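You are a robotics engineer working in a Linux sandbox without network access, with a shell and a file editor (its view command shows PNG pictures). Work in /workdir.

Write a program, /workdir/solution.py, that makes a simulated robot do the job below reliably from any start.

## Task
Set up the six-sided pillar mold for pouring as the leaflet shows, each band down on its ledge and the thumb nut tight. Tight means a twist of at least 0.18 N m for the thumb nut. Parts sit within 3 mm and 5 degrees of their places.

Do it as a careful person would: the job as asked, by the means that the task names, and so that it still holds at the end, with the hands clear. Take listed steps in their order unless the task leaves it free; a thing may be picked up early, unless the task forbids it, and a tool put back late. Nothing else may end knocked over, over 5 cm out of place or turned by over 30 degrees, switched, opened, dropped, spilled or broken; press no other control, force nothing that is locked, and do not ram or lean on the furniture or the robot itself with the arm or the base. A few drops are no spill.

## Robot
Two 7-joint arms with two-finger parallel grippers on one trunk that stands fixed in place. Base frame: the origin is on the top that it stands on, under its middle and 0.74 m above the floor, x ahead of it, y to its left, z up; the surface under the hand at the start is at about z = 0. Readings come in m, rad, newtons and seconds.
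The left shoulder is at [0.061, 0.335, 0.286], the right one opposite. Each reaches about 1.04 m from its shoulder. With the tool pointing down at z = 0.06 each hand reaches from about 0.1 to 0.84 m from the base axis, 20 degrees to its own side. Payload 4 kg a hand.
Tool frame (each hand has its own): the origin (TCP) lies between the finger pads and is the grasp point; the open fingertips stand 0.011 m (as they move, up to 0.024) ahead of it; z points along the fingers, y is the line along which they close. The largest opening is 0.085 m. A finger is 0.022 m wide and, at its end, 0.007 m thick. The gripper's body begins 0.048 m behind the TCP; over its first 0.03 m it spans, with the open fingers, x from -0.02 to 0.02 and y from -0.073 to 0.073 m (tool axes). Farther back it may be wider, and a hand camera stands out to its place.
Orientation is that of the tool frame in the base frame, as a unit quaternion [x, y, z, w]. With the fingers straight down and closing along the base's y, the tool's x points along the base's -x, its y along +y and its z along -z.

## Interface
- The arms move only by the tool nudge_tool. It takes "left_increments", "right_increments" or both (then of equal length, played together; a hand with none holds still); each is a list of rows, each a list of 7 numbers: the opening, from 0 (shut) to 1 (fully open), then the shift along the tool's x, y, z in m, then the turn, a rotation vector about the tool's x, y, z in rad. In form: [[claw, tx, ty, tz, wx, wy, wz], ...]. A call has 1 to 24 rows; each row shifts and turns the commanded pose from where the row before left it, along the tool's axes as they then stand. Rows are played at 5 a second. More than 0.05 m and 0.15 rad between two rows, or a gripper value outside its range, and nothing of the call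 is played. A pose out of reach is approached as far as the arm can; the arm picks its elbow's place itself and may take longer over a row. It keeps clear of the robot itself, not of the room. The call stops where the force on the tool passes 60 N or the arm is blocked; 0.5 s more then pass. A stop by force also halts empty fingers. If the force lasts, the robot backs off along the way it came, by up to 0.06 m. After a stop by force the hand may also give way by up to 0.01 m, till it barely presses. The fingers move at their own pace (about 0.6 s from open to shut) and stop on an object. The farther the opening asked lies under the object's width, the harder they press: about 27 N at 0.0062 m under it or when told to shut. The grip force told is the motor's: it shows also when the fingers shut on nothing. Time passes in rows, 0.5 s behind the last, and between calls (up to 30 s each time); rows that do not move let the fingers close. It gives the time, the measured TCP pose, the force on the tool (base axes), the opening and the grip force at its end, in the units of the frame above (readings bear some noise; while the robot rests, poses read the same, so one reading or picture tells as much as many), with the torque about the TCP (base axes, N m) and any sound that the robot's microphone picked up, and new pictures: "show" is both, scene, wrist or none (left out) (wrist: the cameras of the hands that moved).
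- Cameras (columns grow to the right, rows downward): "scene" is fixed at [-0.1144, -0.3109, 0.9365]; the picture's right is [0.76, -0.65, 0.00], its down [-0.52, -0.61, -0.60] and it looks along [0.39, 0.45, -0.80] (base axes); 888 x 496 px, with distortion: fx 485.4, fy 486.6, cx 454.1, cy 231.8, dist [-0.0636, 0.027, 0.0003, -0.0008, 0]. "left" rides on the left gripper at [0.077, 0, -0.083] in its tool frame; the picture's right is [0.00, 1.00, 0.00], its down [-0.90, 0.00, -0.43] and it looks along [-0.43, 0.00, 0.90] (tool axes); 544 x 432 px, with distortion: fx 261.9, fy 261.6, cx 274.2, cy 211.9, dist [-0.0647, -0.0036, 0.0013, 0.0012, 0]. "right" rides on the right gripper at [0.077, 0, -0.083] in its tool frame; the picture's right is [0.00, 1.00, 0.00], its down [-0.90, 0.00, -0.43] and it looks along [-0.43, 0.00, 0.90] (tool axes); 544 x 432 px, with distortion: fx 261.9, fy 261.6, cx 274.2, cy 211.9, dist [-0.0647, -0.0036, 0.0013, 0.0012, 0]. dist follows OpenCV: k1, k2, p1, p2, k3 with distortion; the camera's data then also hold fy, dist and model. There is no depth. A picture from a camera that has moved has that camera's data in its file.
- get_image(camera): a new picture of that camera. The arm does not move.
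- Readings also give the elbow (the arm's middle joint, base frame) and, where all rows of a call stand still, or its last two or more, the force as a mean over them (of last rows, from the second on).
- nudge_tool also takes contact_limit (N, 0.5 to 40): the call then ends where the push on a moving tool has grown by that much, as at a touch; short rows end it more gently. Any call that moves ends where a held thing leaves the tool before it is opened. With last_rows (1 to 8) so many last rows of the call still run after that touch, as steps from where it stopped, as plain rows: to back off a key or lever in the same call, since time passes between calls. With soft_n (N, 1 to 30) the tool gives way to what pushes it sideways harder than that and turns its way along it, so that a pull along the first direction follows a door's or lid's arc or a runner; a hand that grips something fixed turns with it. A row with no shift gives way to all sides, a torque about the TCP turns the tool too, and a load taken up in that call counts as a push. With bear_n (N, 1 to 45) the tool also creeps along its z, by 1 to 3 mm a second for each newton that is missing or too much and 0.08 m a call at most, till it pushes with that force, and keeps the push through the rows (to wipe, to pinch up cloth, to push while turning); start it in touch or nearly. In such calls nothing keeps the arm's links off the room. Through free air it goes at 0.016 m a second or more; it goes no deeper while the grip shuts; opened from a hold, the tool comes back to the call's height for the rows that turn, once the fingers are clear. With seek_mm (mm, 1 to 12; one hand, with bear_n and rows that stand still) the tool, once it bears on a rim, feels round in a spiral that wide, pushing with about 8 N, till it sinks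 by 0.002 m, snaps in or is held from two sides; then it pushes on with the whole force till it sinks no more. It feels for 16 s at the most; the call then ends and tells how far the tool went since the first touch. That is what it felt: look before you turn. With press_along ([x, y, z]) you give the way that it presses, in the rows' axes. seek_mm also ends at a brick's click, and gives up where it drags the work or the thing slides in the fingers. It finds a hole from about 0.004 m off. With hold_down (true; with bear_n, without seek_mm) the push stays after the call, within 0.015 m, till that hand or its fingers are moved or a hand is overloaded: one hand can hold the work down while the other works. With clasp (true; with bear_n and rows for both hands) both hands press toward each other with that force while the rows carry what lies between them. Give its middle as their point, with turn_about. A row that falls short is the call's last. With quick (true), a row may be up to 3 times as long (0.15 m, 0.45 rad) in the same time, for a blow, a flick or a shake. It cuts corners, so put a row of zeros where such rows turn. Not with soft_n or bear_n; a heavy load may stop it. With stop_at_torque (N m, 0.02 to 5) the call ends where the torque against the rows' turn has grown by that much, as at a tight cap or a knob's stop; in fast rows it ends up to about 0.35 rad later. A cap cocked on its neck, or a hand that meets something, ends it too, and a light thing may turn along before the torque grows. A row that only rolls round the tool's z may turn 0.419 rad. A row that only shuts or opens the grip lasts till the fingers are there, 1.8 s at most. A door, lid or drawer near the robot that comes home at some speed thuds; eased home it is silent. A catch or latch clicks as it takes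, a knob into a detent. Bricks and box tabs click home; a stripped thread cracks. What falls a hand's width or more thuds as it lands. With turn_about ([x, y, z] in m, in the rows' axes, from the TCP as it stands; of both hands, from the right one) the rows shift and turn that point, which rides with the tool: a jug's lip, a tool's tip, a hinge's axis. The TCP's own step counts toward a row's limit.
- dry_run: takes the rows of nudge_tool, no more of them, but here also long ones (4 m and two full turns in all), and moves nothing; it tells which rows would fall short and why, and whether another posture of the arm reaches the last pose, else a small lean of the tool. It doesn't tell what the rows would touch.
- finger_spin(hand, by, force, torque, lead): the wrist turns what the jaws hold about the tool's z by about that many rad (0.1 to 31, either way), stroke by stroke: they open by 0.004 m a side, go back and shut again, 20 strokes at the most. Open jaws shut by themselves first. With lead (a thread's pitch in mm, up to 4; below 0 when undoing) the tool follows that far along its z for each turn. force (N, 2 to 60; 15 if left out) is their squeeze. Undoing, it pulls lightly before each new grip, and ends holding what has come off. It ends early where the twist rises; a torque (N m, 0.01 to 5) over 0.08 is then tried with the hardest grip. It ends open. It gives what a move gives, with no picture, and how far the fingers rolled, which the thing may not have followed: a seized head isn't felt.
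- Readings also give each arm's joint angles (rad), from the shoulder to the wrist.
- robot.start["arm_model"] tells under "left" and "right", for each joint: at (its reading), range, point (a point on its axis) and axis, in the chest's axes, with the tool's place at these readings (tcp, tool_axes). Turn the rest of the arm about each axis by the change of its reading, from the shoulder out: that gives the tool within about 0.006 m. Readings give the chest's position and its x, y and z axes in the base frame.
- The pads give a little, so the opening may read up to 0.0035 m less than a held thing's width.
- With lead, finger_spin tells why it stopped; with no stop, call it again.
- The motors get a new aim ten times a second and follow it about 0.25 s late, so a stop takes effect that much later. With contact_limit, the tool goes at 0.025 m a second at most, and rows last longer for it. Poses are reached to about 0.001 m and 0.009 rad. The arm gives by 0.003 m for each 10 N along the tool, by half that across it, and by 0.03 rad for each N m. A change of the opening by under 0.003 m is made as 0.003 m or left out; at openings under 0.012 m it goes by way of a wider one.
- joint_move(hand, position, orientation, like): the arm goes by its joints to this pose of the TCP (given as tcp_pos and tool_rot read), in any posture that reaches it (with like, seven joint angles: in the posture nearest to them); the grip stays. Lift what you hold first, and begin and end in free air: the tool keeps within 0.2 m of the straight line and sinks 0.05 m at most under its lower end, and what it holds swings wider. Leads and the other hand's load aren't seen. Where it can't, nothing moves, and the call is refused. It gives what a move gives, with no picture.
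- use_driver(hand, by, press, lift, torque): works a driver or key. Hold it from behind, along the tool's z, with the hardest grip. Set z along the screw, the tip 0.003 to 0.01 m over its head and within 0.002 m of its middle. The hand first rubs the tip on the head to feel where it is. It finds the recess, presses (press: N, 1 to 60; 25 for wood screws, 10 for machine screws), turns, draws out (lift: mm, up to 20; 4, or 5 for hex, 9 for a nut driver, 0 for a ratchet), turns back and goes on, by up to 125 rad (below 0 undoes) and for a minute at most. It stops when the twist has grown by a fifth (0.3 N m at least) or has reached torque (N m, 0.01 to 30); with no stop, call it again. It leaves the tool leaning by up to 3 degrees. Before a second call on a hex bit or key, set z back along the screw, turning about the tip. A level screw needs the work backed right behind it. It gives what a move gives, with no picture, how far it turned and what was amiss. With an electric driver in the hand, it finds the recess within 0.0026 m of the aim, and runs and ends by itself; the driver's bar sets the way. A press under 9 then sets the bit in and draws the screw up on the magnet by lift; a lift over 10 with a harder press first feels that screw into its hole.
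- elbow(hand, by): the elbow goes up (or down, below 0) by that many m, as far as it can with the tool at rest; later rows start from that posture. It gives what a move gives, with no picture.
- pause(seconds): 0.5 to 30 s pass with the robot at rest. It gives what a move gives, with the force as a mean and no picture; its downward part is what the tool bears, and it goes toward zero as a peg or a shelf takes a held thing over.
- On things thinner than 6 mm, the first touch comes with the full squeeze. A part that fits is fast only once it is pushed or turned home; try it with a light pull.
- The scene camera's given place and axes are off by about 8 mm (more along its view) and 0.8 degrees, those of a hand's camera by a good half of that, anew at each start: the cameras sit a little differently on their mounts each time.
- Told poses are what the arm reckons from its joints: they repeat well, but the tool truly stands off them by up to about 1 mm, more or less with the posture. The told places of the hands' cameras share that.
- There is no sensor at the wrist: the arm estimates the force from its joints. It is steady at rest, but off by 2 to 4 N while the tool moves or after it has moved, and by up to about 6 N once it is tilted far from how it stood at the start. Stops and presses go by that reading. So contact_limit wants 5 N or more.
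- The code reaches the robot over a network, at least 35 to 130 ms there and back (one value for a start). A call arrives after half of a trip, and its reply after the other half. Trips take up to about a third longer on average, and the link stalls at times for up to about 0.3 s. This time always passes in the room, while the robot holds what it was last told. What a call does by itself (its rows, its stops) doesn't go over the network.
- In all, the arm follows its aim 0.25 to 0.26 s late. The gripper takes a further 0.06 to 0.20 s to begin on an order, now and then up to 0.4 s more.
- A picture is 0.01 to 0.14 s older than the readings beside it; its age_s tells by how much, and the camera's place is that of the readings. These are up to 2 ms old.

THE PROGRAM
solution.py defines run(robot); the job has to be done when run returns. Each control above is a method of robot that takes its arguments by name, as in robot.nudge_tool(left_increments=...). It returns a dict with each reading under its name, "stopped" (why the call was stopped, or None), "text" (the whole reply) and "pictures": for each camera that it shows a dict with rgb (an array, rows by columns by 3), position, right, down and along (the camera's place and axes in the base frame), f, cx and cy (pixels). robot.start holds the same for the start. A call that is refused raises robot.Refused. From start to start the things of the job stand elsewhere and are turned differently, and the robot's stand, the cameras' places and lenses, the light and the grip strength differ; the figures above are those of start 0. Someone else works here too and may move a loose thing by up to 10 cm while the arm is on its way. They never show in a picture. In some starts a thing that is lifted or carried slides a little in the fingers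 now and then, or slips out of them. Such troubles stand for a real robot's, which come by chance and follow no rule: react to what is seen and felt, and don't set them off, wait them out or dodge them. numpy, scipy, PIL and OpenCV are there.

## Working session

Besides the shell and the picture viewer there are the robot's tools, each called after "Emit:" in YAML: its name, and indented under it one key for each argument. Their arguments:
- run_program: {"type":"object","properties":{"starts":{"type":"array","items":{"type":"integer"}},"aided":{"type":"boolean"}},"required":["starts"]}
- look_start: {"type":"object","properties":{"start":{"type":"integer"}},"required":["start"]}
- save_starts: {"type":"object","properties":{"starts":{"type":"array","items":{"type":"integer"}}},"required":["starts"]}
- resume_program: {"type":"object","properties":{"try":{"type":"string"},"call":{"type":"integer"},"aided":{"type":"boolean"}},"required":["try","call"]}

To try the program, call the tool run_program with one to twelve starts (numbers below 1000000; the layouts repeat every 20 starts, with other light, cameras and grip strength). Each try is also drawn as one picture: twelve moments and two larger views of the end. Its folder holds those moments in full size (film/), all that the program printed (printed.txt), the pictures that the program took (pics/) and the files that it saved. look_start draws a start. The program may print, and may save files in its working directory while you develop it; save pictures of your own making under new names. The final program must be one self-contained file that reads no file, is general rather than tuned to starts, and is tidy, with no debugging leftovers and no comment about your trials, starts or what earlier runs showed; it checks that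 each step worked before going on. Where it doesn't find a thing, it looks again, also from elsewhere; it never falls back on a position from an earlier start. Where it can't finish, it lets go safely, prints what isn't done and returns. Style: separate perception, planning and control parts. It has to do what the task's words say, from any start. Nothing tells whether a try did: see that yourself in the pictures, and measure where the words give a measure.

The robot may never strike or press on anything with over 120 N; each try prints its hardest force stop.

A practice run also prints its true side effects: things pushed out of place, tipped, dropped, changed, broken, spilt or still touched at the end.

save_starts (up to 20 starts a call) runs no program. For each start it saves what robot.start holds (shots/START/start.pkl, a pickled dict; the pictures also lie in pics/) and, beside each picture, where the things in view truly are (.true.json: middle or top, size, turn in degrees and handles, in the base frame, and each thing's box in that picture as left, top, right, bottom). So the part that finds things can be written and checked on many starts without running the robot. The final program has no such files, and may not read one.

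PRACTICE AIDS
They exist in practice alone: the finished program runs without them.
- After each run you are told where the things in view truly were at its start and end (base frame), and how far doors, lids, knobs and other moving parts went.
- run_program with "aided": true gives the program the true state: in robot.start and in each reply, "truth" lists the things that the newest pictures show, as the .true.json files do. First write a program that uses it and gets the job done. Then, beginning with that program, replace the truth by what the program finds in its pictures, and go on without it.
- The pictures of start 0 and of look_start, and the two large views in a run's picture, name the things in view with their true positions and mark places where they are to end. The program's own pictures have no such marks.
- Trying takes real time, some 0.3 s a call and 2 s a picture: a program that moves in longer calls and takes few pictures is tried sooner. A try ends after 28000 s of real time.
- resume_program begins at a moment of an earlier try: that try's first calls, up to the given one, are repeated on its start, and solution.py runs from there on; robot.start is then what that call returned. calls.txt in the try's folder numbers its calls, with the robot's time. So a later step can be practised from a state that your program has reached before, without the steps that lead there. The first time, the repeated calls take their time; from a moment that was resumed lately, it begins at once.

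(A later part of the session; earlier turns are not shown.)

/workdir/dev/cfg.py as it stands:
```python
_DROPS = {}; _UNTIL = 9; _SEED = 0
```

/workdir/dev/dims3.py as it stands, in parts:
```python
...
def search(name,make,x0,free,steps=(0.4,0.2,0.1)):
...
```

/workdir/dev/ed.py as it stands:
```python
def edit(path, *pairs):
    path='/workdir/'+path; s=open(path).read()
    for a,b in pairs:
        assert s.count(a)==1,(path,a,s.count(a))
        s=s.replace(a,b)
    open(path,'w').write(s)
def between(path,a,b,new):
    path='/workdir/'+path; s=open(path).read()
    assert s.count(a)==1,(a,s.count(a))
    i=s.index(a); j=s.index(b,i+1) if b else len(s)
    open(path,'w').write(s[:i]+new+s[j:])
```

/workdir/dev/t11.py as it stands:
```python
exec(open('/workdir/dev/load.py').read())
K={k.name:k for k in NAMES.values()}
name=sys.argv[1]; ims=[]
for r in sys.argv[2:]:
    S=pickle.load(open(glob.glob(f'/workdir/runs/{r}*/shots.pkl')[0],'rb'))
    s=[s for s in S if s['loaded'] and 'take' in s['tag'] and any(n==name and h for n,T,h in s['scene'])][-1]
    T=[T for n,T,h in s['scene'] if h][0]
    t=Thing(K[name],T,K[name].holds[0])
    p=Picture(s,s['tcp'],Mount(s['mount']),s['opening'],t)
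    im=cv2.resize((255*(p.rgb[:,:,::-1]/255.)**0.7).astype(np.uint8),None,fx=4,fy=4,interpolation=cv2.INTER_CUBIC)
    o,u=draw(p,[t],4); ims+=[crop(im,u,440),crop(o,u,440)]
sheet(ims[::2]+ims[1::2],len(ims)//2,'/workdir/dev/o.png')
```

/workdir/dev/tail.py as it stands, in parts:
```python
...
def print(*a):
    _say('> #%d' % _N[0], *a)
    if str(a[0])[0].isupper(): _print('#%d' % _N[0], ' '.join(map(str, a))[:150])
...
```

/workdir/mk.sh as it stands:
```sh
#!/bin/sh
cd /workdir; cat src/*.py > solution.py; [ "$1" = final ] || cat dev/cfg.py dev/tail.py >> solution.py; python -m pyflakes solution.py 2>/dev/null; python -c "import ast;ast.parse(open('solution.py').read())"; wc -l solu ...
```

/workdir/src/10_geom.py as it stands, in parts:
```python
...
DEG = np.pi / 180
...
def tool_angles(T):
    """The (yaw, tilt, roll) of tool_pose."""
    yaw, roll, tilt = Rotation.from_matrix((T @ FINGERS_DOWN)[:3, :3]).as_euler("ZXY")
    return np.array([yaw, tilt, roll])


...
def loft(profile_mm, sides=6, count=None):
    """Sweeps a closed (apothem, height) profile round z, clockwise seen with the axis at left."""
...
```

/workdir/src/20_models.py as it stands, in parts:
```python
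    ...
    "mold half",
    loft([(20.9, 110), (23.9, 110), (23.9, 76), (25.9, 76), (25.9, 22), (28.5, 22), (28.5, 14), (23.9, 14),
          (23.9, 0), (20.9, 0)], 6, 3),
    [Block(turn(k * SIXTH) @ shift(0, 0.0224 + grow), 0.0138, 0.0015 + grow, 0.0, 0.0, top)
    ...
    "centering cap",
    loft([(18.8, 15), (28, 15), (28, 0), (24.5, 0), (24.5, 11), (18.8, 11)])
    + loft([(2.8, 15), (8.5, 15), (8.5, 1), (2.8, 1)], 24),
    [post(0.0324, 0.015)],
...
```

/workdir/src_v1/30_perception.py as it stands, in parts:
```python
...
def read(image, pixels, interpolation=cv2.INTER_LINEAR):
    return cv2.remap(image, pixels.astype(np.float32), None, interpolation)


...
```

View /workdir/dev/o.png

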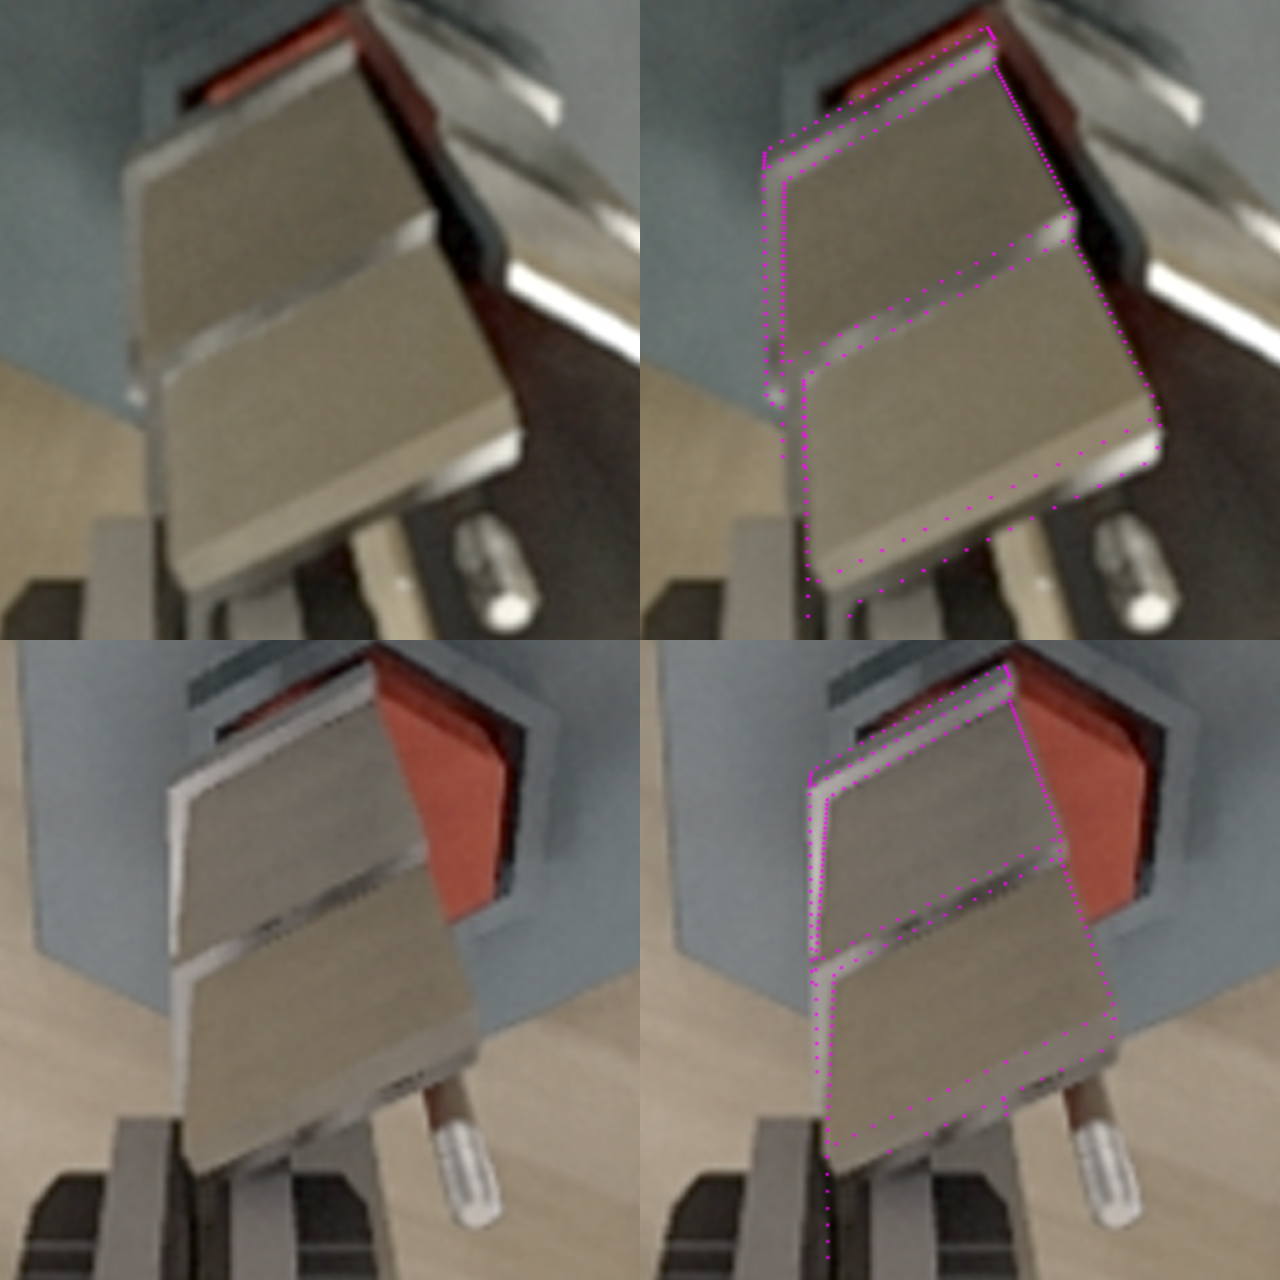

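```bash
cd /workdir; export OMP_NUM_THREADS=1; cat > dev/dims4.py <<'EOF'
import sys; w=sys.argv[1]; sys.argv=sys.argv[:1]
exec(open('/workdir/dev/dims3.py').read())
_g=gather
def gather(n): return [d for d in _g(n) if d[2]==(w=='held')]
search('mold half',lambda i,a,b,c,h,z1,z2,z3,dr,dz: loft([(i,h),(a-dr,h),(a,h-dz),(a,z1),(b,z1),(b,z2),(c,z2),(c,z3),(a,z3),(a,0),(i,0)],6,3),dict(i=20.9,a=23.9,b=25.9,c=28.5,h=110,z1=76,z2=22,z3=14,dr=1.0,dz=3.0),'dr dz i a b c z1 z2 z3'.split(),(0.8,0.4,0.2))
EOF
(timeout 560 python dev/dims4.py held > dev/d1.txt 2>&1 &  timeout 560 python dev/dims4.py table > dev/d2.txt 2>&1; wait); cat dev/d1.txt dev/d2.txt
```

```text
mold half 23 old 1.0699
1.1817 {'i': 20.9, 'a': 23.9, 'b': 25.9, 'c': 28.5, 'h': 110, 'z1': 76, 'z2': 22, 'z3': 14, 'dr': 1.0, 'dz': 3.0}
1.1817 {'i': 20.9, 'a': 23.9, 'b': 25.9, 'c': 28.5, 'h': 110, 'z1': 76, 'z2': 22, 'z3': 14, 'dr': 1.0, 'dz': 3.0}
1.2342 {'i': 20.9, 'a': 23.9, 'b': 25.9, 'c': 28.5, 'h': 110, 'z1': 76, 'z2': 22.4, 'z3': 14.4, 'dr': 1.4, 'dz': 3.0}
1.2358 {'i': 20.9, 'a': 23.9, 'b': 25.9, 'c': 28.7, 'h': 110, 'z1': 76, 'z2': 22.0, 'z3': 14.4, 'dr': 1.4, 'dz': 3.0}
mold half 23 old 1.1053
1.3669 {'i': 20.9, 'a': 23.9, 'b': 25.9, 'c': 28.5, 'h': 110, 'z1': 76, 'z2': 22, 'z3': 14, 'dr': 1.0, 'dz': 3.0}
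1.3828 {'i': 20.9, 'a': 23.9, 'b': 25.9, 'c': 28.5, 'h': 110, 'z1': 75.2, 'z2': 22, 'z3': 13.2, 'dr': 1.0, 'dz': 3.8}
1.3999 {'i': 20.9, 'a': 23.9, 'b': 26.3, 'c': 29.3, 'h': 110, 'z1': 75.2, 'z2': 21.2, 'z3': 13.6, 'dr': 1.0, 'dz': 3.8}
1.4632 {'i': 21.1, 'a': 24.1, 'b': 26.3, 'c': 29.1, 'h': 110, 'z1': 75.4, 'z2': 21.6, 'z3': 13.4, 'dr': 1.2, 'dz': 3.4}
```

```bash
cd /workdir; python - <<'EOF'
exec(open('dev/ed.py').read())
edit('src/20_models.py',
("""    loft([(20.9, 110), (23.9, 110), (23.9, 76), (25.9, 76), (25.9, 22), (28.5, 22), (28.5, 14), (23.9, 14),
          (23.9, 0), (20.9, 0)], 6, 3),""","""    loft([(21, 110), (22.7, 110), (24, 106.8), (24, 76), (26, 76), (26, 22), (28.7, 22), (28.7, 14), (24, 14),
          (24, 0), (21, 0)], 6, 3),"""))
EOF
export OMP_NUM_THREADS=1; python dev/t12.py 019 021 024 | grep  "half"; python dev/t11.py "centering cap" 021_start125 021_start126 021_start128
```

```text
019_start122 199 mold half True [ 0.26  0.39 -2.97  0.14  0.64  0.39]
019_start122 208 mold half True [ 1.07  0.08 -3.26  0.22  0.63  0.23]
019_start124 187 mold half True [ 0.52 -0.21 -2.95  0.35  0.67  0.17]
021_start120 202 mold half True [ 0.81  0.86 -2.86  0.31  0.51  0.32]
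021_start121 229 mold half True [ 0.7  -0.38 -3.28  0.13  0.57  0.18]
mold half 72 mean [ 0.51  0.37 -1.85  0.18  0.62  0.21] sd [0.47 0.39 0.72 0.21 0.06 0.07] min agr 0.51
```

View /workdir/dev/o.png

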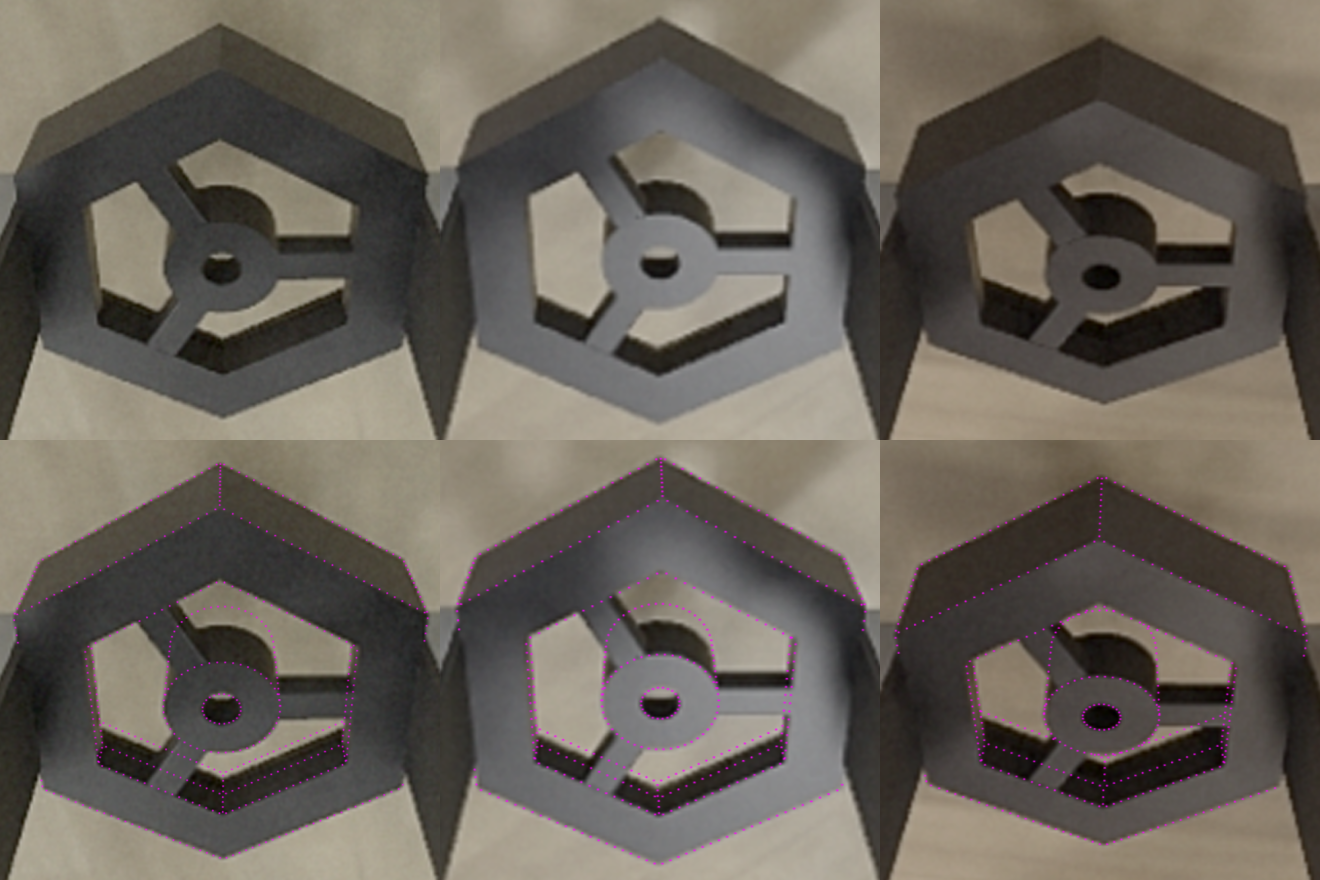

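```bash
cd /workdir; export OMP_NUM_THREADS=1; cat > dev/dims4.py <<'EOF'
import sys; w=sys.argv[1]; sys.argv=sys.argv[:1]
exec(open('/workdir/dev/dims3.py').read())
_g=gather
def gather(n): return [d for d in _g(n) if d[2]==(w=='held')]
search('centering cap',lambda o,i,h,s,t,r,R,z: loft([(i,h),(o,h),(o,0),(s,0),(s,t),(i,t)])+loft([(r,h),(R,h),(R,z),(r,z)],24),dict(o=28.2,i=18.8,h=15,s=24.5,t=11,r=2.9,R=8.5,z=6),'o i s t r R z'.split(),(0.8,0.4,0.2))
EOF
python - <<'EOF'
exec(open('dev/ed.py').read())
edit('src/20_models.py',
("""    loft([(21, 110), (22.7, 110), (24, 106.8), (24, 76), (26, 76), (26, 22), (28.7, 22), (28.7, 14), (24, 14),
          (24, 0), (21, 0)], 6, 3),""","""    loft([(21.1, 110), (22.9, 110), (24.1, 106.7), (24.1, 76), (26.3, 76), (26.3, 22), (29, 22), (29, 14), (24.1, 14),
          (24.1, 0), (21.1, 0)], 6, 3),"""))
EOF
(timeout 560 python dev/dims4.py table > dev/d1.txt 2>&1 &  python dev/t12.py 019 021 024 | grep  "half"; wait); cat dev/d1.txt
```

```text
mold half 72 mean [ 0.05  0.39 -1.29  0.19  0.62  0.21] sd [0.47 0.38 0.68 0.21 0.06 0.07] min agr 0.5
centering cap 10 old 1.9276
1.9158 {'o': 28.2, 'i': 18.8, 'h': 15, 's': 24.5, 't': 11, 'r': 2.9, 'R': 8.5, 'z': 6}
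1.9843 {'o': 28.2, 'i': 18.8, 'h': 15, 's': 26.1, 't': 10.2, 'r': 2.9, 'R': 8.5, 'z': 6}
2.0951 {'o': 28.2, 'i': 19.2, 'h': 15, 's': 25.7, 't': 9.8, 'r': 2.9, 'R': 8.5, 'z': 6}
2.1838 {'o': 28.4, 'i': 19.2, 'h': 15, 's': 25.9, 't': 10.0, 'r': 2.9, 'R': 8.7, 'z': 6.2}
```

```bash
cd /workdir; python - <<'EOF'
exec(open('dev/ed.py').read())
edit('src/20_models.py',
("""    loft([(18.8, 15), (28, 15), (28, 0), (24.5, 0), (24.5, 11), (18.8, 11)])
    + loft([(2.8, 15), (8.5, 15), (8.5, 1), (2.8, 1)], 24),""","""    loft([(19.1, 15), (28.3, 15), (28.3, 0), (25.8, 0), (24.5, 10.3), (19.1, 10.3)])
    + loft([(2.9, 15), (8.6, 15), (8.6, 6), (2.9, 6)], 24),"""))
EOF
export OMP_NUM_THREADS=1; python dev/t12.py 019 021 024 | grep  "cap"; echo '_DROPS = {0: 1, 1: 1, 2: 1, 3: 1}; _UNTIL = 3; _SEED = 0' > dev/cfg.py; ./mk.sh
```

```text
centering cap 33 mean [-0.56  0.46 -0.42  0.16  0.59  0.41] sd [0.53 0.34 0.41 0.38 0.05 0.14] min agr 0.48
2045 solution.py
```

Emit:
run_program:
  starts: [200,201,202,203]
  aided: true

```text
start 200: the program ran to its end; ended at 2162 s after 803 calls; force stops 0; side effects: none; picture: runs/025_start200/film.png
truly, at the start (base frame, m): mold foot middle [0.355, 0.058, 0.015], turned -83.0 degrees; wick pin middle [0.26, 0.39, 0.064], turned -117.0 degrees; mold seal middle [0.363, 0.416, 0.012], turned -113.0 degrees; mold half middle [0.145, 0.212, 0.055], turned -168.0 degrees; mold half middle [0.332, 0.236, 0.055], turned 65.0 degrees; wide band middle [0.161, 0.138, 0.008], turned 0.0 degrees; narrow band middle [0.239, -0.21, 0.008], turned -7.0 degrees; centering cap middle [0.37, -0.274, 0.008], turned -147.0 degrees; thumb nut middle [0.191, 0.053, 0.01], turned -136.0 degrees; leaflet middle [0.591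, 0.079, 0.133], turned -99.0 degrees
truly, at the end (base frame, m): mold foot middle [0.355, 0.058, 0.015], turned -83.0 degrees; wick pin middle [0.693, -0.314, 0.013], turned -132.0 degrees; mold seal middle [0.363, 0.416, 0.012], turned -113.0 degrees; mold half middle [0.145, 0.212, 0.055], turned -168.0 degrees; mold half middle [0.332, 0.236, 0.055], turned 65.0 degrees; wide band middle [0.161, 0.138, 0.008], turned 0.0 degrees; narrow band middle [0.239, -0.21, 0.008], turned -7.0 degrees; centering cap middle [0.37, -0.274, 0.008], turned -147.0 degrees; thumb nut middle [0.191, 0.053, 0.01], turned -136.0 degrees
#71 Test drop wick pin 3 19 [0.292 0.364 0.219]
#71 Setback: test drop.
#73 Setback: the wick pin is not in the hand.
#109 Setback: the left hand was stopped: stopped in row 24 (left hand): the held thing left the tool; the commanded pose is now the measured one.
#111 Setback: the wick pin is not in the hand.
#802 Giving up: the wick pin could not be built in.
#803 Not done: wick pin, seal, mold half, mold half, wide band, narrow band, centering cap, thumb nut

start 201: the program ran to its end; ended at 4109 s after 1356 calls; force stops 0; side effects: none; picture: runs/025_start201/film.png
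truly, at the start (base frame, m): mold foot middle [0.243, 0.049, 0.015], turned -91.0 degrees; wick pin middle [0.383, -0.029, 0.064], turned -15.0 degrees; mold seal middle [0.053, 0.129, 0.012], turned -61.0 degrees; mold half middle [0.248, 0.209, 0.055], turned 72.0 degrees; mold half middle [0.37, 0.198, 0.055], turned -52.0 degrees; wide band middle [0.119, -0.216, 0.008], turned 29.0 degrees; narrow band middle [0.108, -0.052, 0.008], turned -166.0 degrees; centering cap middle [0.4, -0.131, 0.008], turned -27.0 degrees; thumb nut middle [0.331, -0.267, 0.01], turned 137.0 degrees; leaflet middle [0.564, 0.052, 0.133], turned -87.0 degrees; fall candle middle [0.885, 0.208, 0.084], turned -81.0 degrees; fall candle middle [0.888, 0.35, 0.084], turned -98.0 degrees
truly, at the end (base frame, m): mold foot middle [0.243, 0.048, 0.015], turned -91.0 degrees; wick pin middle [0.178, 0.007, 0.02], turned -59.0 degrees; mold seal middle [0.053, 0.129, 0.012], turned -61.0 degrees; mold half middle [0.248, 0.209, 0.055], turned 72.0 degrees; mold half middle [0.37, 0.198, 0.055], turned -52.0 degrees; wide band middle [0.119, -0.216, 0.008], turned 29.0 degrees; narrow band middle [0.031, -0.122, 0.008], turned -167.0 degrees; centering cap middle [0.4, -0.131, 0.008], turned -27.0 degrees; thumb nut middle [0.331, -0.267, 0.01], turned 137.0 degrees
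#73 Test drop wick pin 10 12 [0.242 0.048 0.108]
#73 Setback: test drop.
#75 Setback: the wick pin is not in the hand.
#1253 Setback: there is no way to take the wick pin.
#1354 Giving up: the wick pin could not be built in.
#1356 Not done: wick pin, seal, mold half, mold half, wide band, narrow band, centering cap, thumb nut

start 202: the program ran to its end; ended at 748 s after 510 calls; force stops 1, the hardest at 61 N; side effects: none; picture: runs/025_start202/film.png
truly, at the start (base frame, m): mold foot middle [0.393, 0.024, 0.015], turned -71.0 degrees; wick pin middle [0.404, 0.206, 0.064], turned 93.0 degrees; mold seal middle [0.313, 0.289, 0.012], turned -161.0 degrees; mold half middle [0.262, 0.11, 0.055], turned 84.0 degrees; mold half middle [0.334, 0.446, 0.055], turned 71.0 degrees; wide band middle [0.246, -0.013, 0.008], turned 2.0 degrees; narrow band middle [0.111, -0.028, 0.008], turned -36.0 degrees; centering cap middle [0.474, -0.166, 0.008], turned 177.0 degrees; thumb nut middle [0.151, 0.102, 0.01], turned 83.0 degrees; leaflet middle [0.613, 0.158, 0.133], turned -93.0 degrees
truly, at the end (base frame, m): mold foot middle [0.393, 0.024, 0.015], turned -72.0 degrees; wick pin middle [0.393, 0.025, 0.078], turned -11.0 degrees; mold seal middle [0.394, 0.025, 0.029], turned -131.0 degrees; mold half middle [0.364, 0.006, 0.076], turned 112.0 degrees; mold half middle [0.173, 0.346, 0.013], turned 101.0 degrees; wide band middle [0.246, -0.013, 0.008], turned 2.0 degrees; narrow band middle [0.111, -0.028, 0.008], turned -36.0 degrees; centering cap middle [0.474, -0.166, 0.008], turned 177.0 degrees; thumb nut middle [0.151, 0.102, 0.01], turned 83.0 degrees
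#67 Test drop wick pin 13 14 [0.393 0.024 0.107]
#67 Setback: test drop.
#108 Test drop seal 5 20 [0.325 0.249 0.218]
#108 Setback: test drop.
#109 Setback: the seal is not in the hand.
#232 Test drop mold half 11 12 [0.376 0.02  0.212]
#232 Setback: test drop.
#233 Setback: the mold half is not in the hand.
#242 Setback: the mold half is not seated.
#277 The mold half stopped 13.4 mm high.
#287 The mold half stopped 13.6 mm high.
#297 The mold half stopped 13.5 mm high.
#307 The mold half stopped 13.4 mm high.
#317 The mold half stopped 13.5 mm high.
#327 The mold half stopped 13.3 mm high.
#337 The mold half stopped 13.2 mm high.
#347 The mold half stopped 13.7 mm high.
#350 Setback: the foot is not where it was.
#361 Setback: the left hand did not get to its place.
#367 Setback: the left hand did not get to its place.
#373 Setback: the left hand did not get to its place.
#379 Setback: the left hand did not get to its place.
#388 Setback: the left hand did not get to its place.
#394 Setback: the left hand did not get to its place.
#400 Setback: the left hand did not get to its place.
#406 Setback: the left hand did not get to its place.
#415 Setback: the left hand did not get to its place.
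#421 Setback: the left hand did not get to its place.
#427 Setback: the left hand did not get to its place.
#433 Setback: the left hand did not get to its place.
#437 Setback: the left hand was stopped: stopped in row 4 (left hand): the held thing left the tool; the commanded pose is now the measured one.
#443 Setback: the left hand did not get to its place.
#449 Setback: the left hand did not get to its place.
#455 Setback: the left hand did not get to its place.
#464 Setback: the left hand did not get to its place.
#470 Setback: the left hand did not get to its place.
#476 Setback: the left hand did not get to its place.
#482 Setback: the left hand did not get to its place.
#491 Setback: the left hand did not get to its place.
#497 Setback: the left hand did not get to its place.
#503 Setback: the left hand did not get to its place.
#503 Giving up: the mold half could not be built in.
#510 Not done: mold half, mold half, wide band, narrow band, centering cap, thumb nut

start 203: the program ran to its end; ended at 2526 s after 989 calls; force stops 0; side effects: none; picture: runs/025_start203/film.png
truly, at the start (base frame, m): mold foot middle [0.394, -0.104, 0.015], turned 76.0 degrees; wick pin middle [0.185, -0.013, 0.064], turned 44.0 degrees; mold seal middle [0.403, 0.112, 0.012], turned -1.0 degrees; mold half middle [0.395, 0.035, 0.055], turned 127.0 degrees; mold half middle [0.217, 0.1, 0.055], turned -159.0 degrees; wide band middle [0.27, -0.354, 0.008], turned -8.0 degrees; narrow band middle [0.299, -0.247, 0.008], turned 98.0 degrees; centering cap middle [0.179, -0.208, 0.008], turned 161.0 degrees; thumb nut middle [0.267, -0.172, 0.01], turned -167.0 degrees; leaflet middle [0.605, -0.046, 0.133], turned -88.0 degrees
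truly, at the end (base frame, m): mold foot middle [0.394, -0.104, 0.015], turned 76.0 degrees; wick pin middle [0.394, -0.104, 0.078], turned 17.0 degrees; mold seal middle [0.395, -0.104, 0.029], turned 76.0 degrees; mold half middle [0.381, -0.101, 0.075], turned 76.0 degrees; mold half middle [0.31, 0.045, 0.013], turned -107.0 degrees; wide band middle [0.27, -0.354, 0.008], turned -8.0 degrees; narrow band middle [0.299, -0.247, 0.008], turned 98.0 degrees; centering cap middle [0.179, -0.208, 0.008], turned 161.0 degrees; thumb nut middle [0.267, -0.172, 0.01], turned -167.0 degrees
#73 Test drop wick pin 13 14 [ 0.394 -0.105  0.108]
#73 Setback: test drop.
#86 Setback: the right hand did not get to its place.
#121 Setback: the fingers did not close on the seal as they should.
#158 Test drop seal 4 18 [0.317 0.131 0.216]
#158 Setback: test drop.
#159 Setback: the seal is not in the hand.
#239 Setback: the left hand was stopped: stopped in row 3 (left hand): the held thing left the tool; the commanded pose is now the measured one.
#266 Test drop mold half 5 16 [0.253 0.053 0.26 ]
#266 Setback: test drop.
#267 Setback: the mold half is not in the hand.
#418 Setback: there is no way to take the mold half.
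#456 Setback: there is no way to take the mold half.
#648 Setback: there is no way to take the mold half.
#678 Setback: there is no way to take the mold half.
#708 Setback: there is no way to take the mold half.
#799 Setback: there is no way to take the mold half.
#829 Setback: there is no way to take the mold half.
#891 Setback: there is no way to take the mold half.
#924 Setback: there is no way to take the mold half.
#956 Setback: there is no way to take the mold half.
#987 Giving up: the mold half could not be built in.
#989 Not done: mold half, wide band, narrow band, centering cap, thumb nut
```

```bash
cd /workdir; cut -c1-200 runs/025_start200/log.txt | grep -v "feel left" | head -40;  cut -c1-200 runs/025_start201/log.txt | grep -v "feel left" | head -40
```

```text
   #52 grasp ('left', 'wick pin', 2, array([2., 8., 0.]), array([0.263, 0.391, 0.107]))
   #54 track wick pin True [260.4 389.3] 2.7 agr 0.73
   #56 track wick pin True [260.4 389.4] 2.9 agr 0.73
   #56 track wick pin True [260.4 389.3] 2.8 agr 0.78
   #68 load wick pin True agr 0.77 open 0.0047 drift [0. 0. 0.] [0. 0. 0.]
   #70 SOUND heard: thud
> #71 Test drop wick pin 3 19 [0.292 0.364 0.219]
> #71 Setback: test drop.
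> #73 Setback: the wick pin is not in the hand.
   #83 found ['wick pin'] [('wick pin', array([0.199, 0.437, 0.013]), 100, np.float64(0.58))]
   #90 found ['wick pin'] [('wick pin', array([0.199, 0.435, 0.013]), 100, np.float64(0.58))]
   #90 grasp ('left', 'wick pin', 0, array([151.,  24.,  30.]), array([0.175, 0.459, 0.03 ]))
   #92 track wick pin True [256.3 410.3] 66.1 agr 0.57
   #95 track wick pin True [256.2 410.1] 65.7 agr 0.48
   #95 track wick pin True [256.2 409.8] 65.9 agr 0.57
   #107 load wick pin True agr 0.51 open 0.0047 drift [0. 0. 0.] [0. 0. 0.]
   #109 SOUND heard: thud
   #109 nudge_tool stopped: stopped in row 24 (left hand): the held thing left the tool; the commanded pose is now the measured one [ 2.2 -3.  -0.9]
> #109 Setback: the left hand was stopped: stopped in row 24 (left hand): the held thing left the tool; the commanded pose is now the measured one.
> #111 Setback: the wick pin is not in the hand.
   #121 found ['wick pin'] []
   #150 found ['wick pin', 'seal', 'mold half', 'mold half', 'wide band', 'narrow band', 'centering cap', 'thumb nut'] [('wide band', array([0.16 , 0.138, 0.008]), 0, np.float64(0.76)), ('narrow band'
   #184 found ['wick pin', 'seal', 'mold half', 'mold half', 'wide band', 'narrow band', 'centering cap', 'thumb nut'] [('wide band', array([0.16 , 0.138, 0.008]), 0, np.float64(0.77)), ('narrow band'
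   #214 found ['wick pin', 'seal', 'mold half', 'mold half', 'wide band', 'narrow band', 'centering cap', 'thumb nut'] [('wide band', array([0.16 , 0.138, 0.008]), 0, np.float64(0.78)), ('narrow band'
   #244 found ['wick pin', 'seal', 'mold half', 'mold half', 'wide band', 'narrow band', 'centering cap', 'thumb nut'] [('wide band', array([0.16 , 0.138, 0.008]), 0, np.float64(0.77)), ('narrow band'
   #274 found ['wick pin', 'seal', 'mold half', 'mold half', 'wide band', 'narrow band', 'centering cap', 'thumb nut'] [('wide band', array([0.16 , 0.138, 0.008]), 0, np.float64(0.76)), ('narrow band'
   #306 found ['wick pin', 'seal', 'mold half', 'mold half', 'wide band', 'narrow band', 'centering cap', 'thumb nut'] [('wide band', array([0.159, 0.139, 0.008]), 0, np.float64(0.76)), ('narrow band'
   #336 found ['wick pin', 'seal', 'mold half', 'mold half', 'wide band', 'narrow band', 'centering cap', 'thumb nut'] [('wide band', array([0.16 , 0.138, 0.008]), 0, np.float64(0.78)), ('narrow band'
   #368 found ['wick pin', 'seal', 'mold half', 'mold half', 'wide band', 'narrow band', 'centering cap', 'thumb nut'] [('wide band', array([0.16 , 0.138, 0.008]), 0, np.float64(0.77)), ('narrow band'
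   #398 found ['wick pin', 'seal', 'mold half', 'mold half', 'wide band', 'narrow band', 'centering cap', 'thumb nut'] [('wide band', array([0.16 , 0.139, 0.008]), 0, np.float64(0.75)), ('narrow band'
   #430 found ['wick pin', 'seal', 'mold half', 'mold half', 'wide band', 'narrow band', 'centering cap', 'thumb nut'] [('wide band', array([0.16 , 0.138, 0.008]), 0, np.float64(0.76)), ('narrow band'
   #461 found ['wick pin', 'seal', 'mold half', 'mold half', 'wide band', 'narrow band', 'centering cap', 'thumb nut'] [('wide band', array([0.16 , 0.138, 0.008]), 0, np.float64(0.78)), ('narrow band'
   #492 found ['wick pin', 'seal', 'mold half', 'mold half', 'wide band', 'narrow band', 'centering cap', 'thumb nut'] [('wide band', array([0.16 , 0.138, 0.008]), 0, np.float64(0.77)), ('narrow band'
   #523 found ['wick pin', 'seal', 'mold half', 'mold half', 'wide band', 'narrow band', 'centering cap', 'thumb nut'] [('wide band', array([0.161, 0.138, 0.008]), 0, np.float64(0.76)), ('narrow band'
   #553 found ['wick pin', 'seal', 'mold half', 'mold half', 'wide band', 'narrow band', 'centering cap', 'thumb nut'] [('wide band', array([0.16 , 0.138, 0.008]), 0, np.float64(0.77)), ('narrow band'
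   #583 found ['wick pin', 'seal', 'mold half', 'mold half', 'wide band', 'narrow band', 'centering cap', 'thumb nut'] [('wide band', array([0.16 , 0.139, 0.008]), 0, np.float64(0.79)), ('narrow band'
   #614 found ['wick pin', 'seal', 'mold half', 'mold half', 'wide band', 'narrow band', 'centering cap', 'thumb nut'] [('wide band', array([0.16 , 0.138, 0.008]), 0, np.float64(0.77)), ('narrow band'
   #644 found ['wick pin', 'seal', 'mold half', 'mold half', 'wide band', 'narrow band', 'centering cap', 'thumb nut'] [('wide band', array([0.16 , 0.139, 0.008]), 0, np.float64(0.76)), ('narrow band'
   #679 found ['wick pin', 'seal', 'mold half', 'mold half', 'wide band', 'narrow band', 'centering cap', 'thumb nut'] [('wide band', array([0.16 , 0.138, 0.008]), 0, np.float64(0.76)), ('narrow band'
   #709 found ['wick pin', 'seal', 'mold half', 'mold half', 'wide band', 'narrow band', 'centering cap', 'thumb nut'] [('wide band', array([0.16 , 0.138, 0.008]), 0, np.float64(0.78)), ('narrow band'
   #52 grasp ('right', 'wick pin', 3, array([75.,  0.,  0.]), array([ 0.383, -0.029,  0.107]))
   #56 track wick pin True [383.1 -28.6] 44.8 agr 0.61
   #58 track wick pin True [383.1 -28.6] 44.4 agr 0.65
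   #58 track wick pin True [383.1 -28.6] 44.5 agr 0.68
   #70 load wick pin True agr 0.66 open 0.0049 drift [0. 0. 0.] [0. 0. 0.]
   #72 SOUND heard: thud
> #73 Test drop wick pin 10 12 [0.242 0.048 0.108]
> #73 Setback: test drop.
> #75 Setback: the wick pin is not in the hand.
   #80 track foot True [242.4  48.6] 28.6 agr 0.59
   #88 found ['wick pin', 'narrow band', 'mold half'] [('mold half', array([0.371, 0.199, 0.055]), 0, np.float64(0.44))]
   #95 found ['mold half'] [('mold half', array([0.369, 0.198, 0.055]), 0, np.float64(0.54))]
   #126 found ['wick pin', 'seal', 'mold half', 'mold half', 'wide band', 'narrow band', 'centering cap', 'thumb nut'] [('wide band', array([ 0.118, -0.217,  0.008]), 0, np.float64(0.79)), ('narrow ba
   #134 found ['narrow band'] [('narrow band', array([ 0.031, -0.123,  0.008]), 0, np.float64(0.85))]
   #141 found ['mold half'] [('mold half', array([0.248, 0.208, 0.055]), 0, np.float64(0.6))]
   #147 found ['mold half'] [('mold half', array([0.369, 0.198, 0.055]), 0, np.float64(0.53))]
   #179 found ['wick pin', 'seal', 'mold half', 'mold half', 'wide band', 'narrow band', 'centering cap', 'thumb nut'] [('wide band', array([ 0.117, -0.216,  0.008]), 0, np.float64(0.75)), ('narrow ba
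   #187 found ['narrow band'] [('narrow band', array([ 0.031, -0.123,  0.008]), 0, np.float64(0.86))]
   #194 found ['mold half'] [('mold half', array([0.248, 0.209, 0.055]), 0, np.float64(0.56))]
   #227 found ['wick pin', 'seal', 'mold half', 'mold half', 'wide band', 'narrow band', 'centering cap', 'thumb nut'] [('wide band', array([ 0.117, -0.217,  0.008]), 0, np.float64(0.78)), ('narrow ba
   #234 found ['narrow band'] [('narrow band', array([ 0.031, -0.123,  0.008]), 0, np.float64(0.85))]
   #241 found ['mold half'] [('mold half', array([0.248, 0.209, 0.055]), 0, np.float64(0.57))]
   #251 found ['mold half'] []
   #281 found ['wick pin', 'seal', 'mold half', 'mold half', 'wide band', 'narrow band', 'centering cap', 'thumb nut'] [('wide band', array([ 0.117, -0.216,  0.008]), 0, np.float64(0.79)), ('narrow ba
   #288 found ['narrow band'] [('narrow band', array([ 0.03 , -0.123,  0.008]), 0, np.float64(0.85))]
   #296 found ['mold half'] [('mold half', array([0.248, 0.208, 0.055]), 0, np.float64(0.59))]
   #302 found ['mold half'] [('mold half', array([0.37 , 0.198, 0.055]), 0, np.float64(0.54))]
   #334 found ['wick pin', 'seal', 'mold half', 'mold half', 'wide band', 'narrow band', 'centering cap', 'thumb nut'] [('wide band', array([ 0.118, -0.217,  0.008]), 0, np.float64(0.78)), ('narrow ba
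   #341 found ['narrow band'] [('narrow band', array([ 0.03 , -0.123,  0.008]), 0, np.float64(0.86))]
   #348 found ['mold half'] [('mold half', array([0.248, 0.208, 0.055]), 0, np.float64(0.59))]
   #354 found ['mold half'] [('mold half', array([0.37 , 0.198, 0.055]), 0, np.float64(0.53))]
   #385 found ['wick pin', 'seal', 'mold half', 'mold half', 'wide band', 'narrow band', 'centering cap', 'thumb nut'] [('wide band', array([ 0.117, -0.216,  0.008]), 0, np.float64(0.75)), ('narrow ba
   #393 found ['narrow band'] [('narrow band', array([ 0.031, -0.122,  0.008]), 0, np.float64(0.86))]
   #401 found ['mold half'] [('mold half', array([0.248, 0.208, 0.055]), 0, np.float64(0.56))]
   #432 found ['wick pin', 'seal', 'mold half', 'mold half', 'wide band', 'narrow band', 'centering cap', 'thumb nut'] [('wide band', array([ 0.117, -0.216,  0.008]), 0, np.float64(0.79)), ('narrow ba
   #440 found ['narrow band'] [('narrow band', array([ 0.031, -0.123,  0.008]), 0, np.float64(0.85))]
   #447 found ['mold half'] [('mold half', array([0.248, 0.208, 0.055]), 0, np.float64(0.59))]
   #478 found ['wick pin', 'seal', 'mold half', 'mold half', 'wide band', 'narrow band', 'centering cap', 'thumb nut'] [('wide band', array([ 0.117, -0.216,  0.008]), 0, np.float64(0.78)), ('narrow ba
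   #485 found ['narrow band'] [('narrow band', array([ 0.031, -0.123,  0.008]), 0, np.float64(0.85))]
   #492 found ['mold half'] [('mold half', array([0.248, 0.208, 0.055]), 0, np.float64(0.6))]
```

View /workdir/runs/025_start200/film.png

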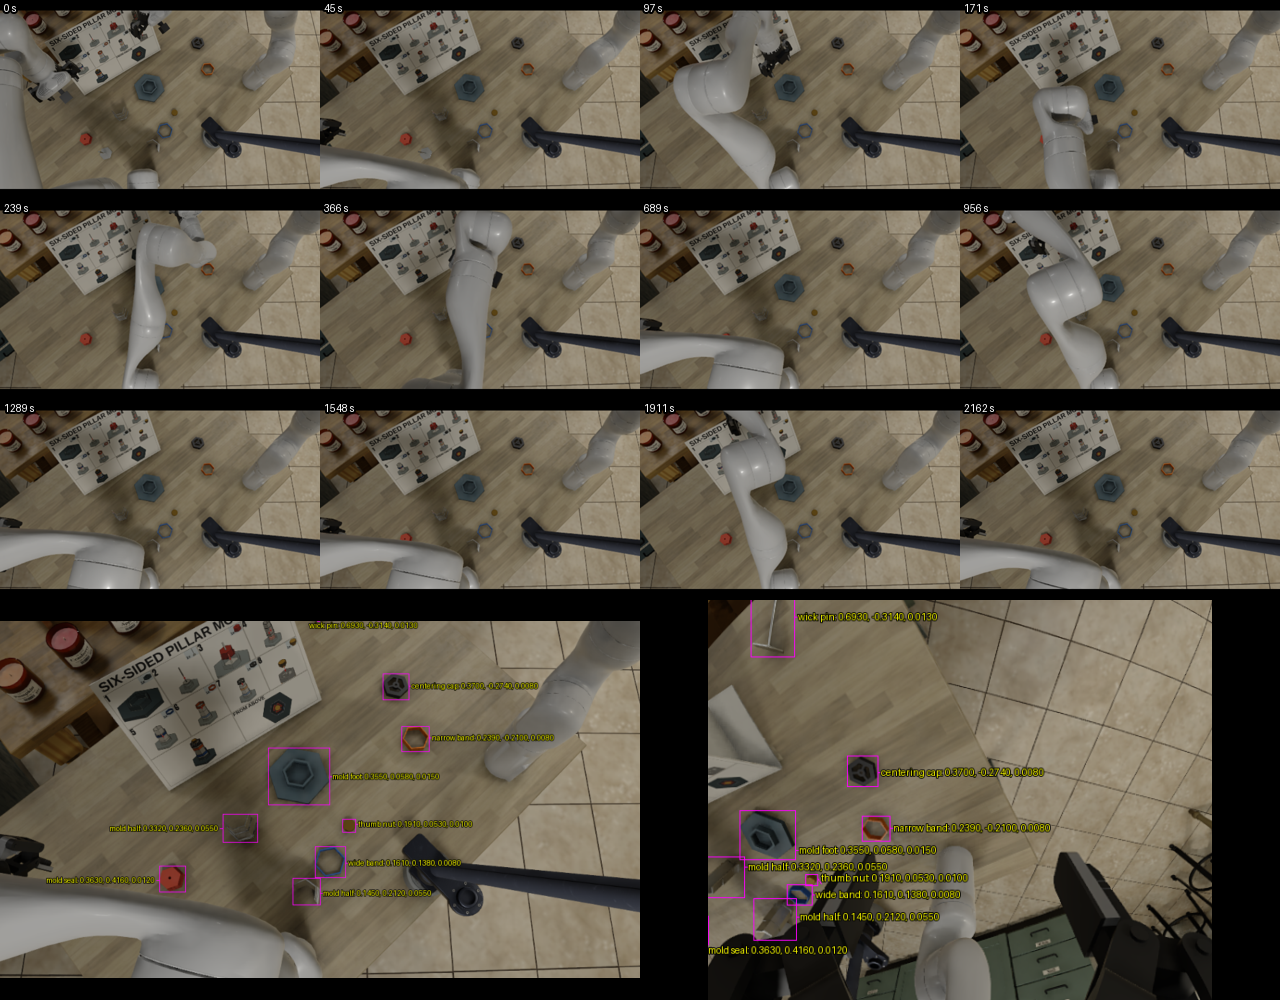

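```bash
cd /workdir; export OMP_NUM_THREADS=1; sed -n 105,112p runs/025_start200/calls.txt; grep -h "left the tool" runs/0{19,21,24,25}*/log.txt | grep nudge | cut -c1-90; cat > dev/tr.py <<'EOF'
exec(open('/workdir/dev/load.py').read())
S=pickle.load(open(glob.glob(f'/workdir/runs/{sys.argv[1]}*/shots.pkl')[0],'rb'))
for s in S:
    if int(sys.argv[3])<=s['call']<=int(sys.argv[4]):
        print(s['call'],s['hand'],s['tag'][-28:],s['tcp'][:3,3],np.round(tool_angles(s['tcp'])/DEG),round(s['opening'],4),[(t['centre'],t['yaw'],t['tilt']) for t in s['truth'] if sys.argv[2] in t['name']])
EOF
python dev/tr.py 025_start200 pin 68 150; python dev/tr.py 025_start201 pin 70 100
```

```text
105 225.6 s nudge_tool
106 226.7 s nudge_tool
107 227.5 s nudge_tool
108 233.2 s nudge_tool
109 238.5 s nudge_tool
110 239.5 s nudge_tool
111 240.2 s nudge_tool
112 241.4 s nudge_tool
   #156 nudge_tool stopped: stopped in row 2 (right hand): the held thing left the tool; t
   #138 nudge_tool stopped: stopped in row 1 (left hand): the held thing left the tool; th
   #141 nudge_tool stopped: stopped in row 1 (left hand): the held thing left the tool; th
   #157 nudge_tool stopped: stopped in row 11 (left hand): the held thing left the tool; t
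   #328 nudge_tool stopped: stopped in row 24 (left hand): the held thing left the tool; t
   #109 nudge_tool stopped: stopped in row 24 (left hand): the held thing left the tool; t
   #437 nudge_tool stopped: stopped in row 4 (left hand): the held thing left the tool; th
   #239 nudge_tool stopped: stopped in row 3 (left hand): the held thing left the tool; th
68 left xt_move take check_load look [0.263 0.39  0.137] [3. 8. 0.] 0.0047 [([0.26, 0.39, 0.093], -117.0, 0)]
73 left move deliver check_load look [0.295 0.364 0.263] [-5.  8. -0.] 0.0 [([0.198, 0.436, 0.013], -114.0, 100)]
76 left earch look_at look_from look [0.348 0.371 0.279] [ 7. 11.  0.] 0.085 [([0.198, 0.436, 0.013], -114.0, 100)]
78 left earch look_at look_from look [0.265 0.314 0.28 ] [-119.   11.   -0.] 0.085 [([0.198, 0.436, 0.013], -114.0, 100)]
81 left earch look_at look_from look [0.253 0.405 0.28 ] [133.  12.  -0.] 0.085 [([0.198, 0.436, 0.013], -114.0, 100)]
83 left earch look_at look_from look [0.299 0.42  0.281] [83. 11. -0.] 0.085 [([0.198, 0.436, 0.013], -114.0, 100)]
85 left osely look_at look_from look [0.201 0.47  0.181] [87. 11.  0.] 0.085 [([0.198, 0.436, 0.013], -114.0, 100)]
87 left osely look_at look_from look [0.226 0.415 0.179] [-40.  11.  -0.] 0.085 [([0.198, 0.436, 0.013], -114.0, 100)]
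90 left osely look_at look_from look [0.179 0.479 0.181] [162.  12.  -0.] 0.085 [([0.198, 0.436, 0.013], -114.0, 100)]
92 left xt_move take hover_over look [0.176 0.47  0.179] [151.  24.   0.] 0.085 [([0.198, 0.436, 0.013], -114.0, 100)]
95 left build_in next_move take look [0.192 0.492 0.094] [150.  24.  29.] 0.0296 [([0.198, 0.436, 0.013], -114.0, 100)]
107 left xt_move take check_load look [0.175 0.458 0.058] [150.  24.  30.] 0.0047 [([0.198, 0.435, 0.042], -113.0, 100)]
111 left move deliver check_load look [ 0.508 -0.259  0.247] [-30. -77.   0.] 0.0 [([0.693, -0.314, 0.013], -132.0, 100)]
114 left earch look_at look_from look [ 0.464 -0.238  0.279] [-27. -15.   0.] 0.085 [([0.693, -0.314, 0.013], -132.0, 100)]
117 left earch look_at look_from look [ 0.512 -0.174  0.28 ] [-103.  -14.   -0.] 0.085 [([0.693, -0.314, 0.013], -132.0, 100)]
119 left earch look_at look_from look [ 0.512 -0.201  0.281] [-77. -14.  -0.] 0.085 [([0.693, -0.314, 0.013], -132.0, 100)]
121 left earch look_at look_from look [ 0.483 -0.214  0.28 ] [-52. -14.   0.] 0.085 [([0.693, -0.314, 0.013], -132.0, 100)]
123 left ey look_round look_from look [0.319 0.44  0.347] [65.  0. -0.] 0.085 [([0.693, -0.314, 0.013], -132.0, 100)]
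125 left ey look_round look_from look [0.52  0.399 0.35 ] [65.  0.  0.] 0.085 [([0.693, -0.314, 0.013], -132.0, 100)]
127 left ey look_round look_from look [0.52 0.16 0.35] [35. -0.  0.] 0.085 [([0.693, -0.314, 0.013], -132.0, 100)]
129 left ey look_round look_from look [0.361 0.2   0.35 ] [-5. -0. -0.] 0.085 [([0.693, -0.314, 0.013], -132.0, 100)]
131 left ey look_round look_from look [0.17  0.119 0.349] [-25.  -0.   0.] 0.085 [([0.693, -0.314, 0.013], -132.0, 100)]
133 left ey look_round look_from look [0.321 0.261 0.35 ] [-125.   -0.   -0.] 0.085 [([0.693, -0.314, 0.013], -132.0, 100)]
135 left ey look_round look_from look [0.509 0.08  0.349] [-135.    0.    0.] 0.085 [([0.693, -0.314, 0.013], -132.0, 100)]
138 right ey look_round look_from look [ 0.32 -0.44  0.35] [-65.  -0.  -0.] 0.085 [([0.693, -0.314, 0.013], -132.0, 100)]
140 right ey look_round look_from look [ 0.52  -0.401  0.35 ] [-65.  -0.   0.] 0.085 [([0.693, -0.314, 0.013], -132.0, 100)]
142 right ey look_round look_from look [ 0.52  -0.16   0.351] [-35.   0.   0.] 0.085 [([0.693, -0.314, 0.013], -132.0, 100)]
144 right ey look_round look_from look [ 0.36 -0.2   0.35] [5. 0. 0.] 0.085 [([0.693, -0.314, 0.013], -132.0, 100)]
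146 right ey look_round look_from look [ 0.17 -0.12  0.35] [25.  0.  0.] 0.085 [([0.693, -0.314, 0.013], -132.0, 100)]
148 right ey look_round look_from look [ 0.32 -0.26  0.35] [125.  -0.  -0.] 0.085 [([0.693, -0.314, 0.013], -132.0, 100)]
150 right ey look_round look_from look [ 0.509 -0.08   0.35 ] [135.   0.   0.] 0.085 [([0.693, -0.314, 0.013], -132.0, 100)]
70 right xt_move take check_load look [ 0.382 -0.028  0.137] [75. -0. -0.] 0.0049 [([0.382, -0.028, 0.095], -15.0, 0)]
75 right move deliver check_load look [0.242 0.046 0.261] [58. -1.  0.] 0.0 [([0.178, 0.007, 0.02], -59.0, 106)]
78 right _mold look_at look_from look [0.252 0.071 0.19 ] [65. 11.  0.] 0.0851 [([0.178, 0.007, 0.02], -59.0, 106)]
80 right _mold look_at look_from look [0.262 0.034 0.191] [-36.  11.  -0.] 0.0851 [([0.178, 0.007, 0.02], -59.0, 106)]
82 right earch look_at look_from look [0.288 0.014 0.28 ] [-36.  11.  -0.] 0.0851 [([0.178, 0.007, 0.02], -59.0, 106)]
84 right earch look_at look_from look [0.199 0.084 0.28 ] [140.  11.  -0.] 0.0851 [([0.178, 0.007, 0.02], -59.0, 106)]
86 right earch look_at look_from look [0.268 0.098 0.28 ] [64. 12.  0.] 0.0851 [([0.178, 0.007, 0.02], -59.0, 106)]
88 right earch look_at look_from look [0.298 0.061 0.28 ] [14. 12.  0.] 0.0851 [([0.178, 0.007, 0.02], -59.0, 106)]
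90 right osely look_at look_from look [0.395 0.203 0.18 ] [ 9. 11. -0.] 0.0851 [([0.178, 0.007, 0.02], -59.0, 106)]
92 right osely look_at look_from look [0.353 0.216 0.18 ] [136.  11.   0.] 0.0851 [([0.178, 0.007, 0.02], -59.0, 106)]
95 right osely look_at look_from look [0.381 0.176 0.179] [-66.  12.   0.] 0.0851 [([0.178, 0.007, 0.02], -59.0, 106)]
98 left ey look_round look_from look [0.321 0.441 0.35 ] [65. -0.  0.] 0.0851 [([0.178, 0.007, 0.02], -59.0, 106)]
```

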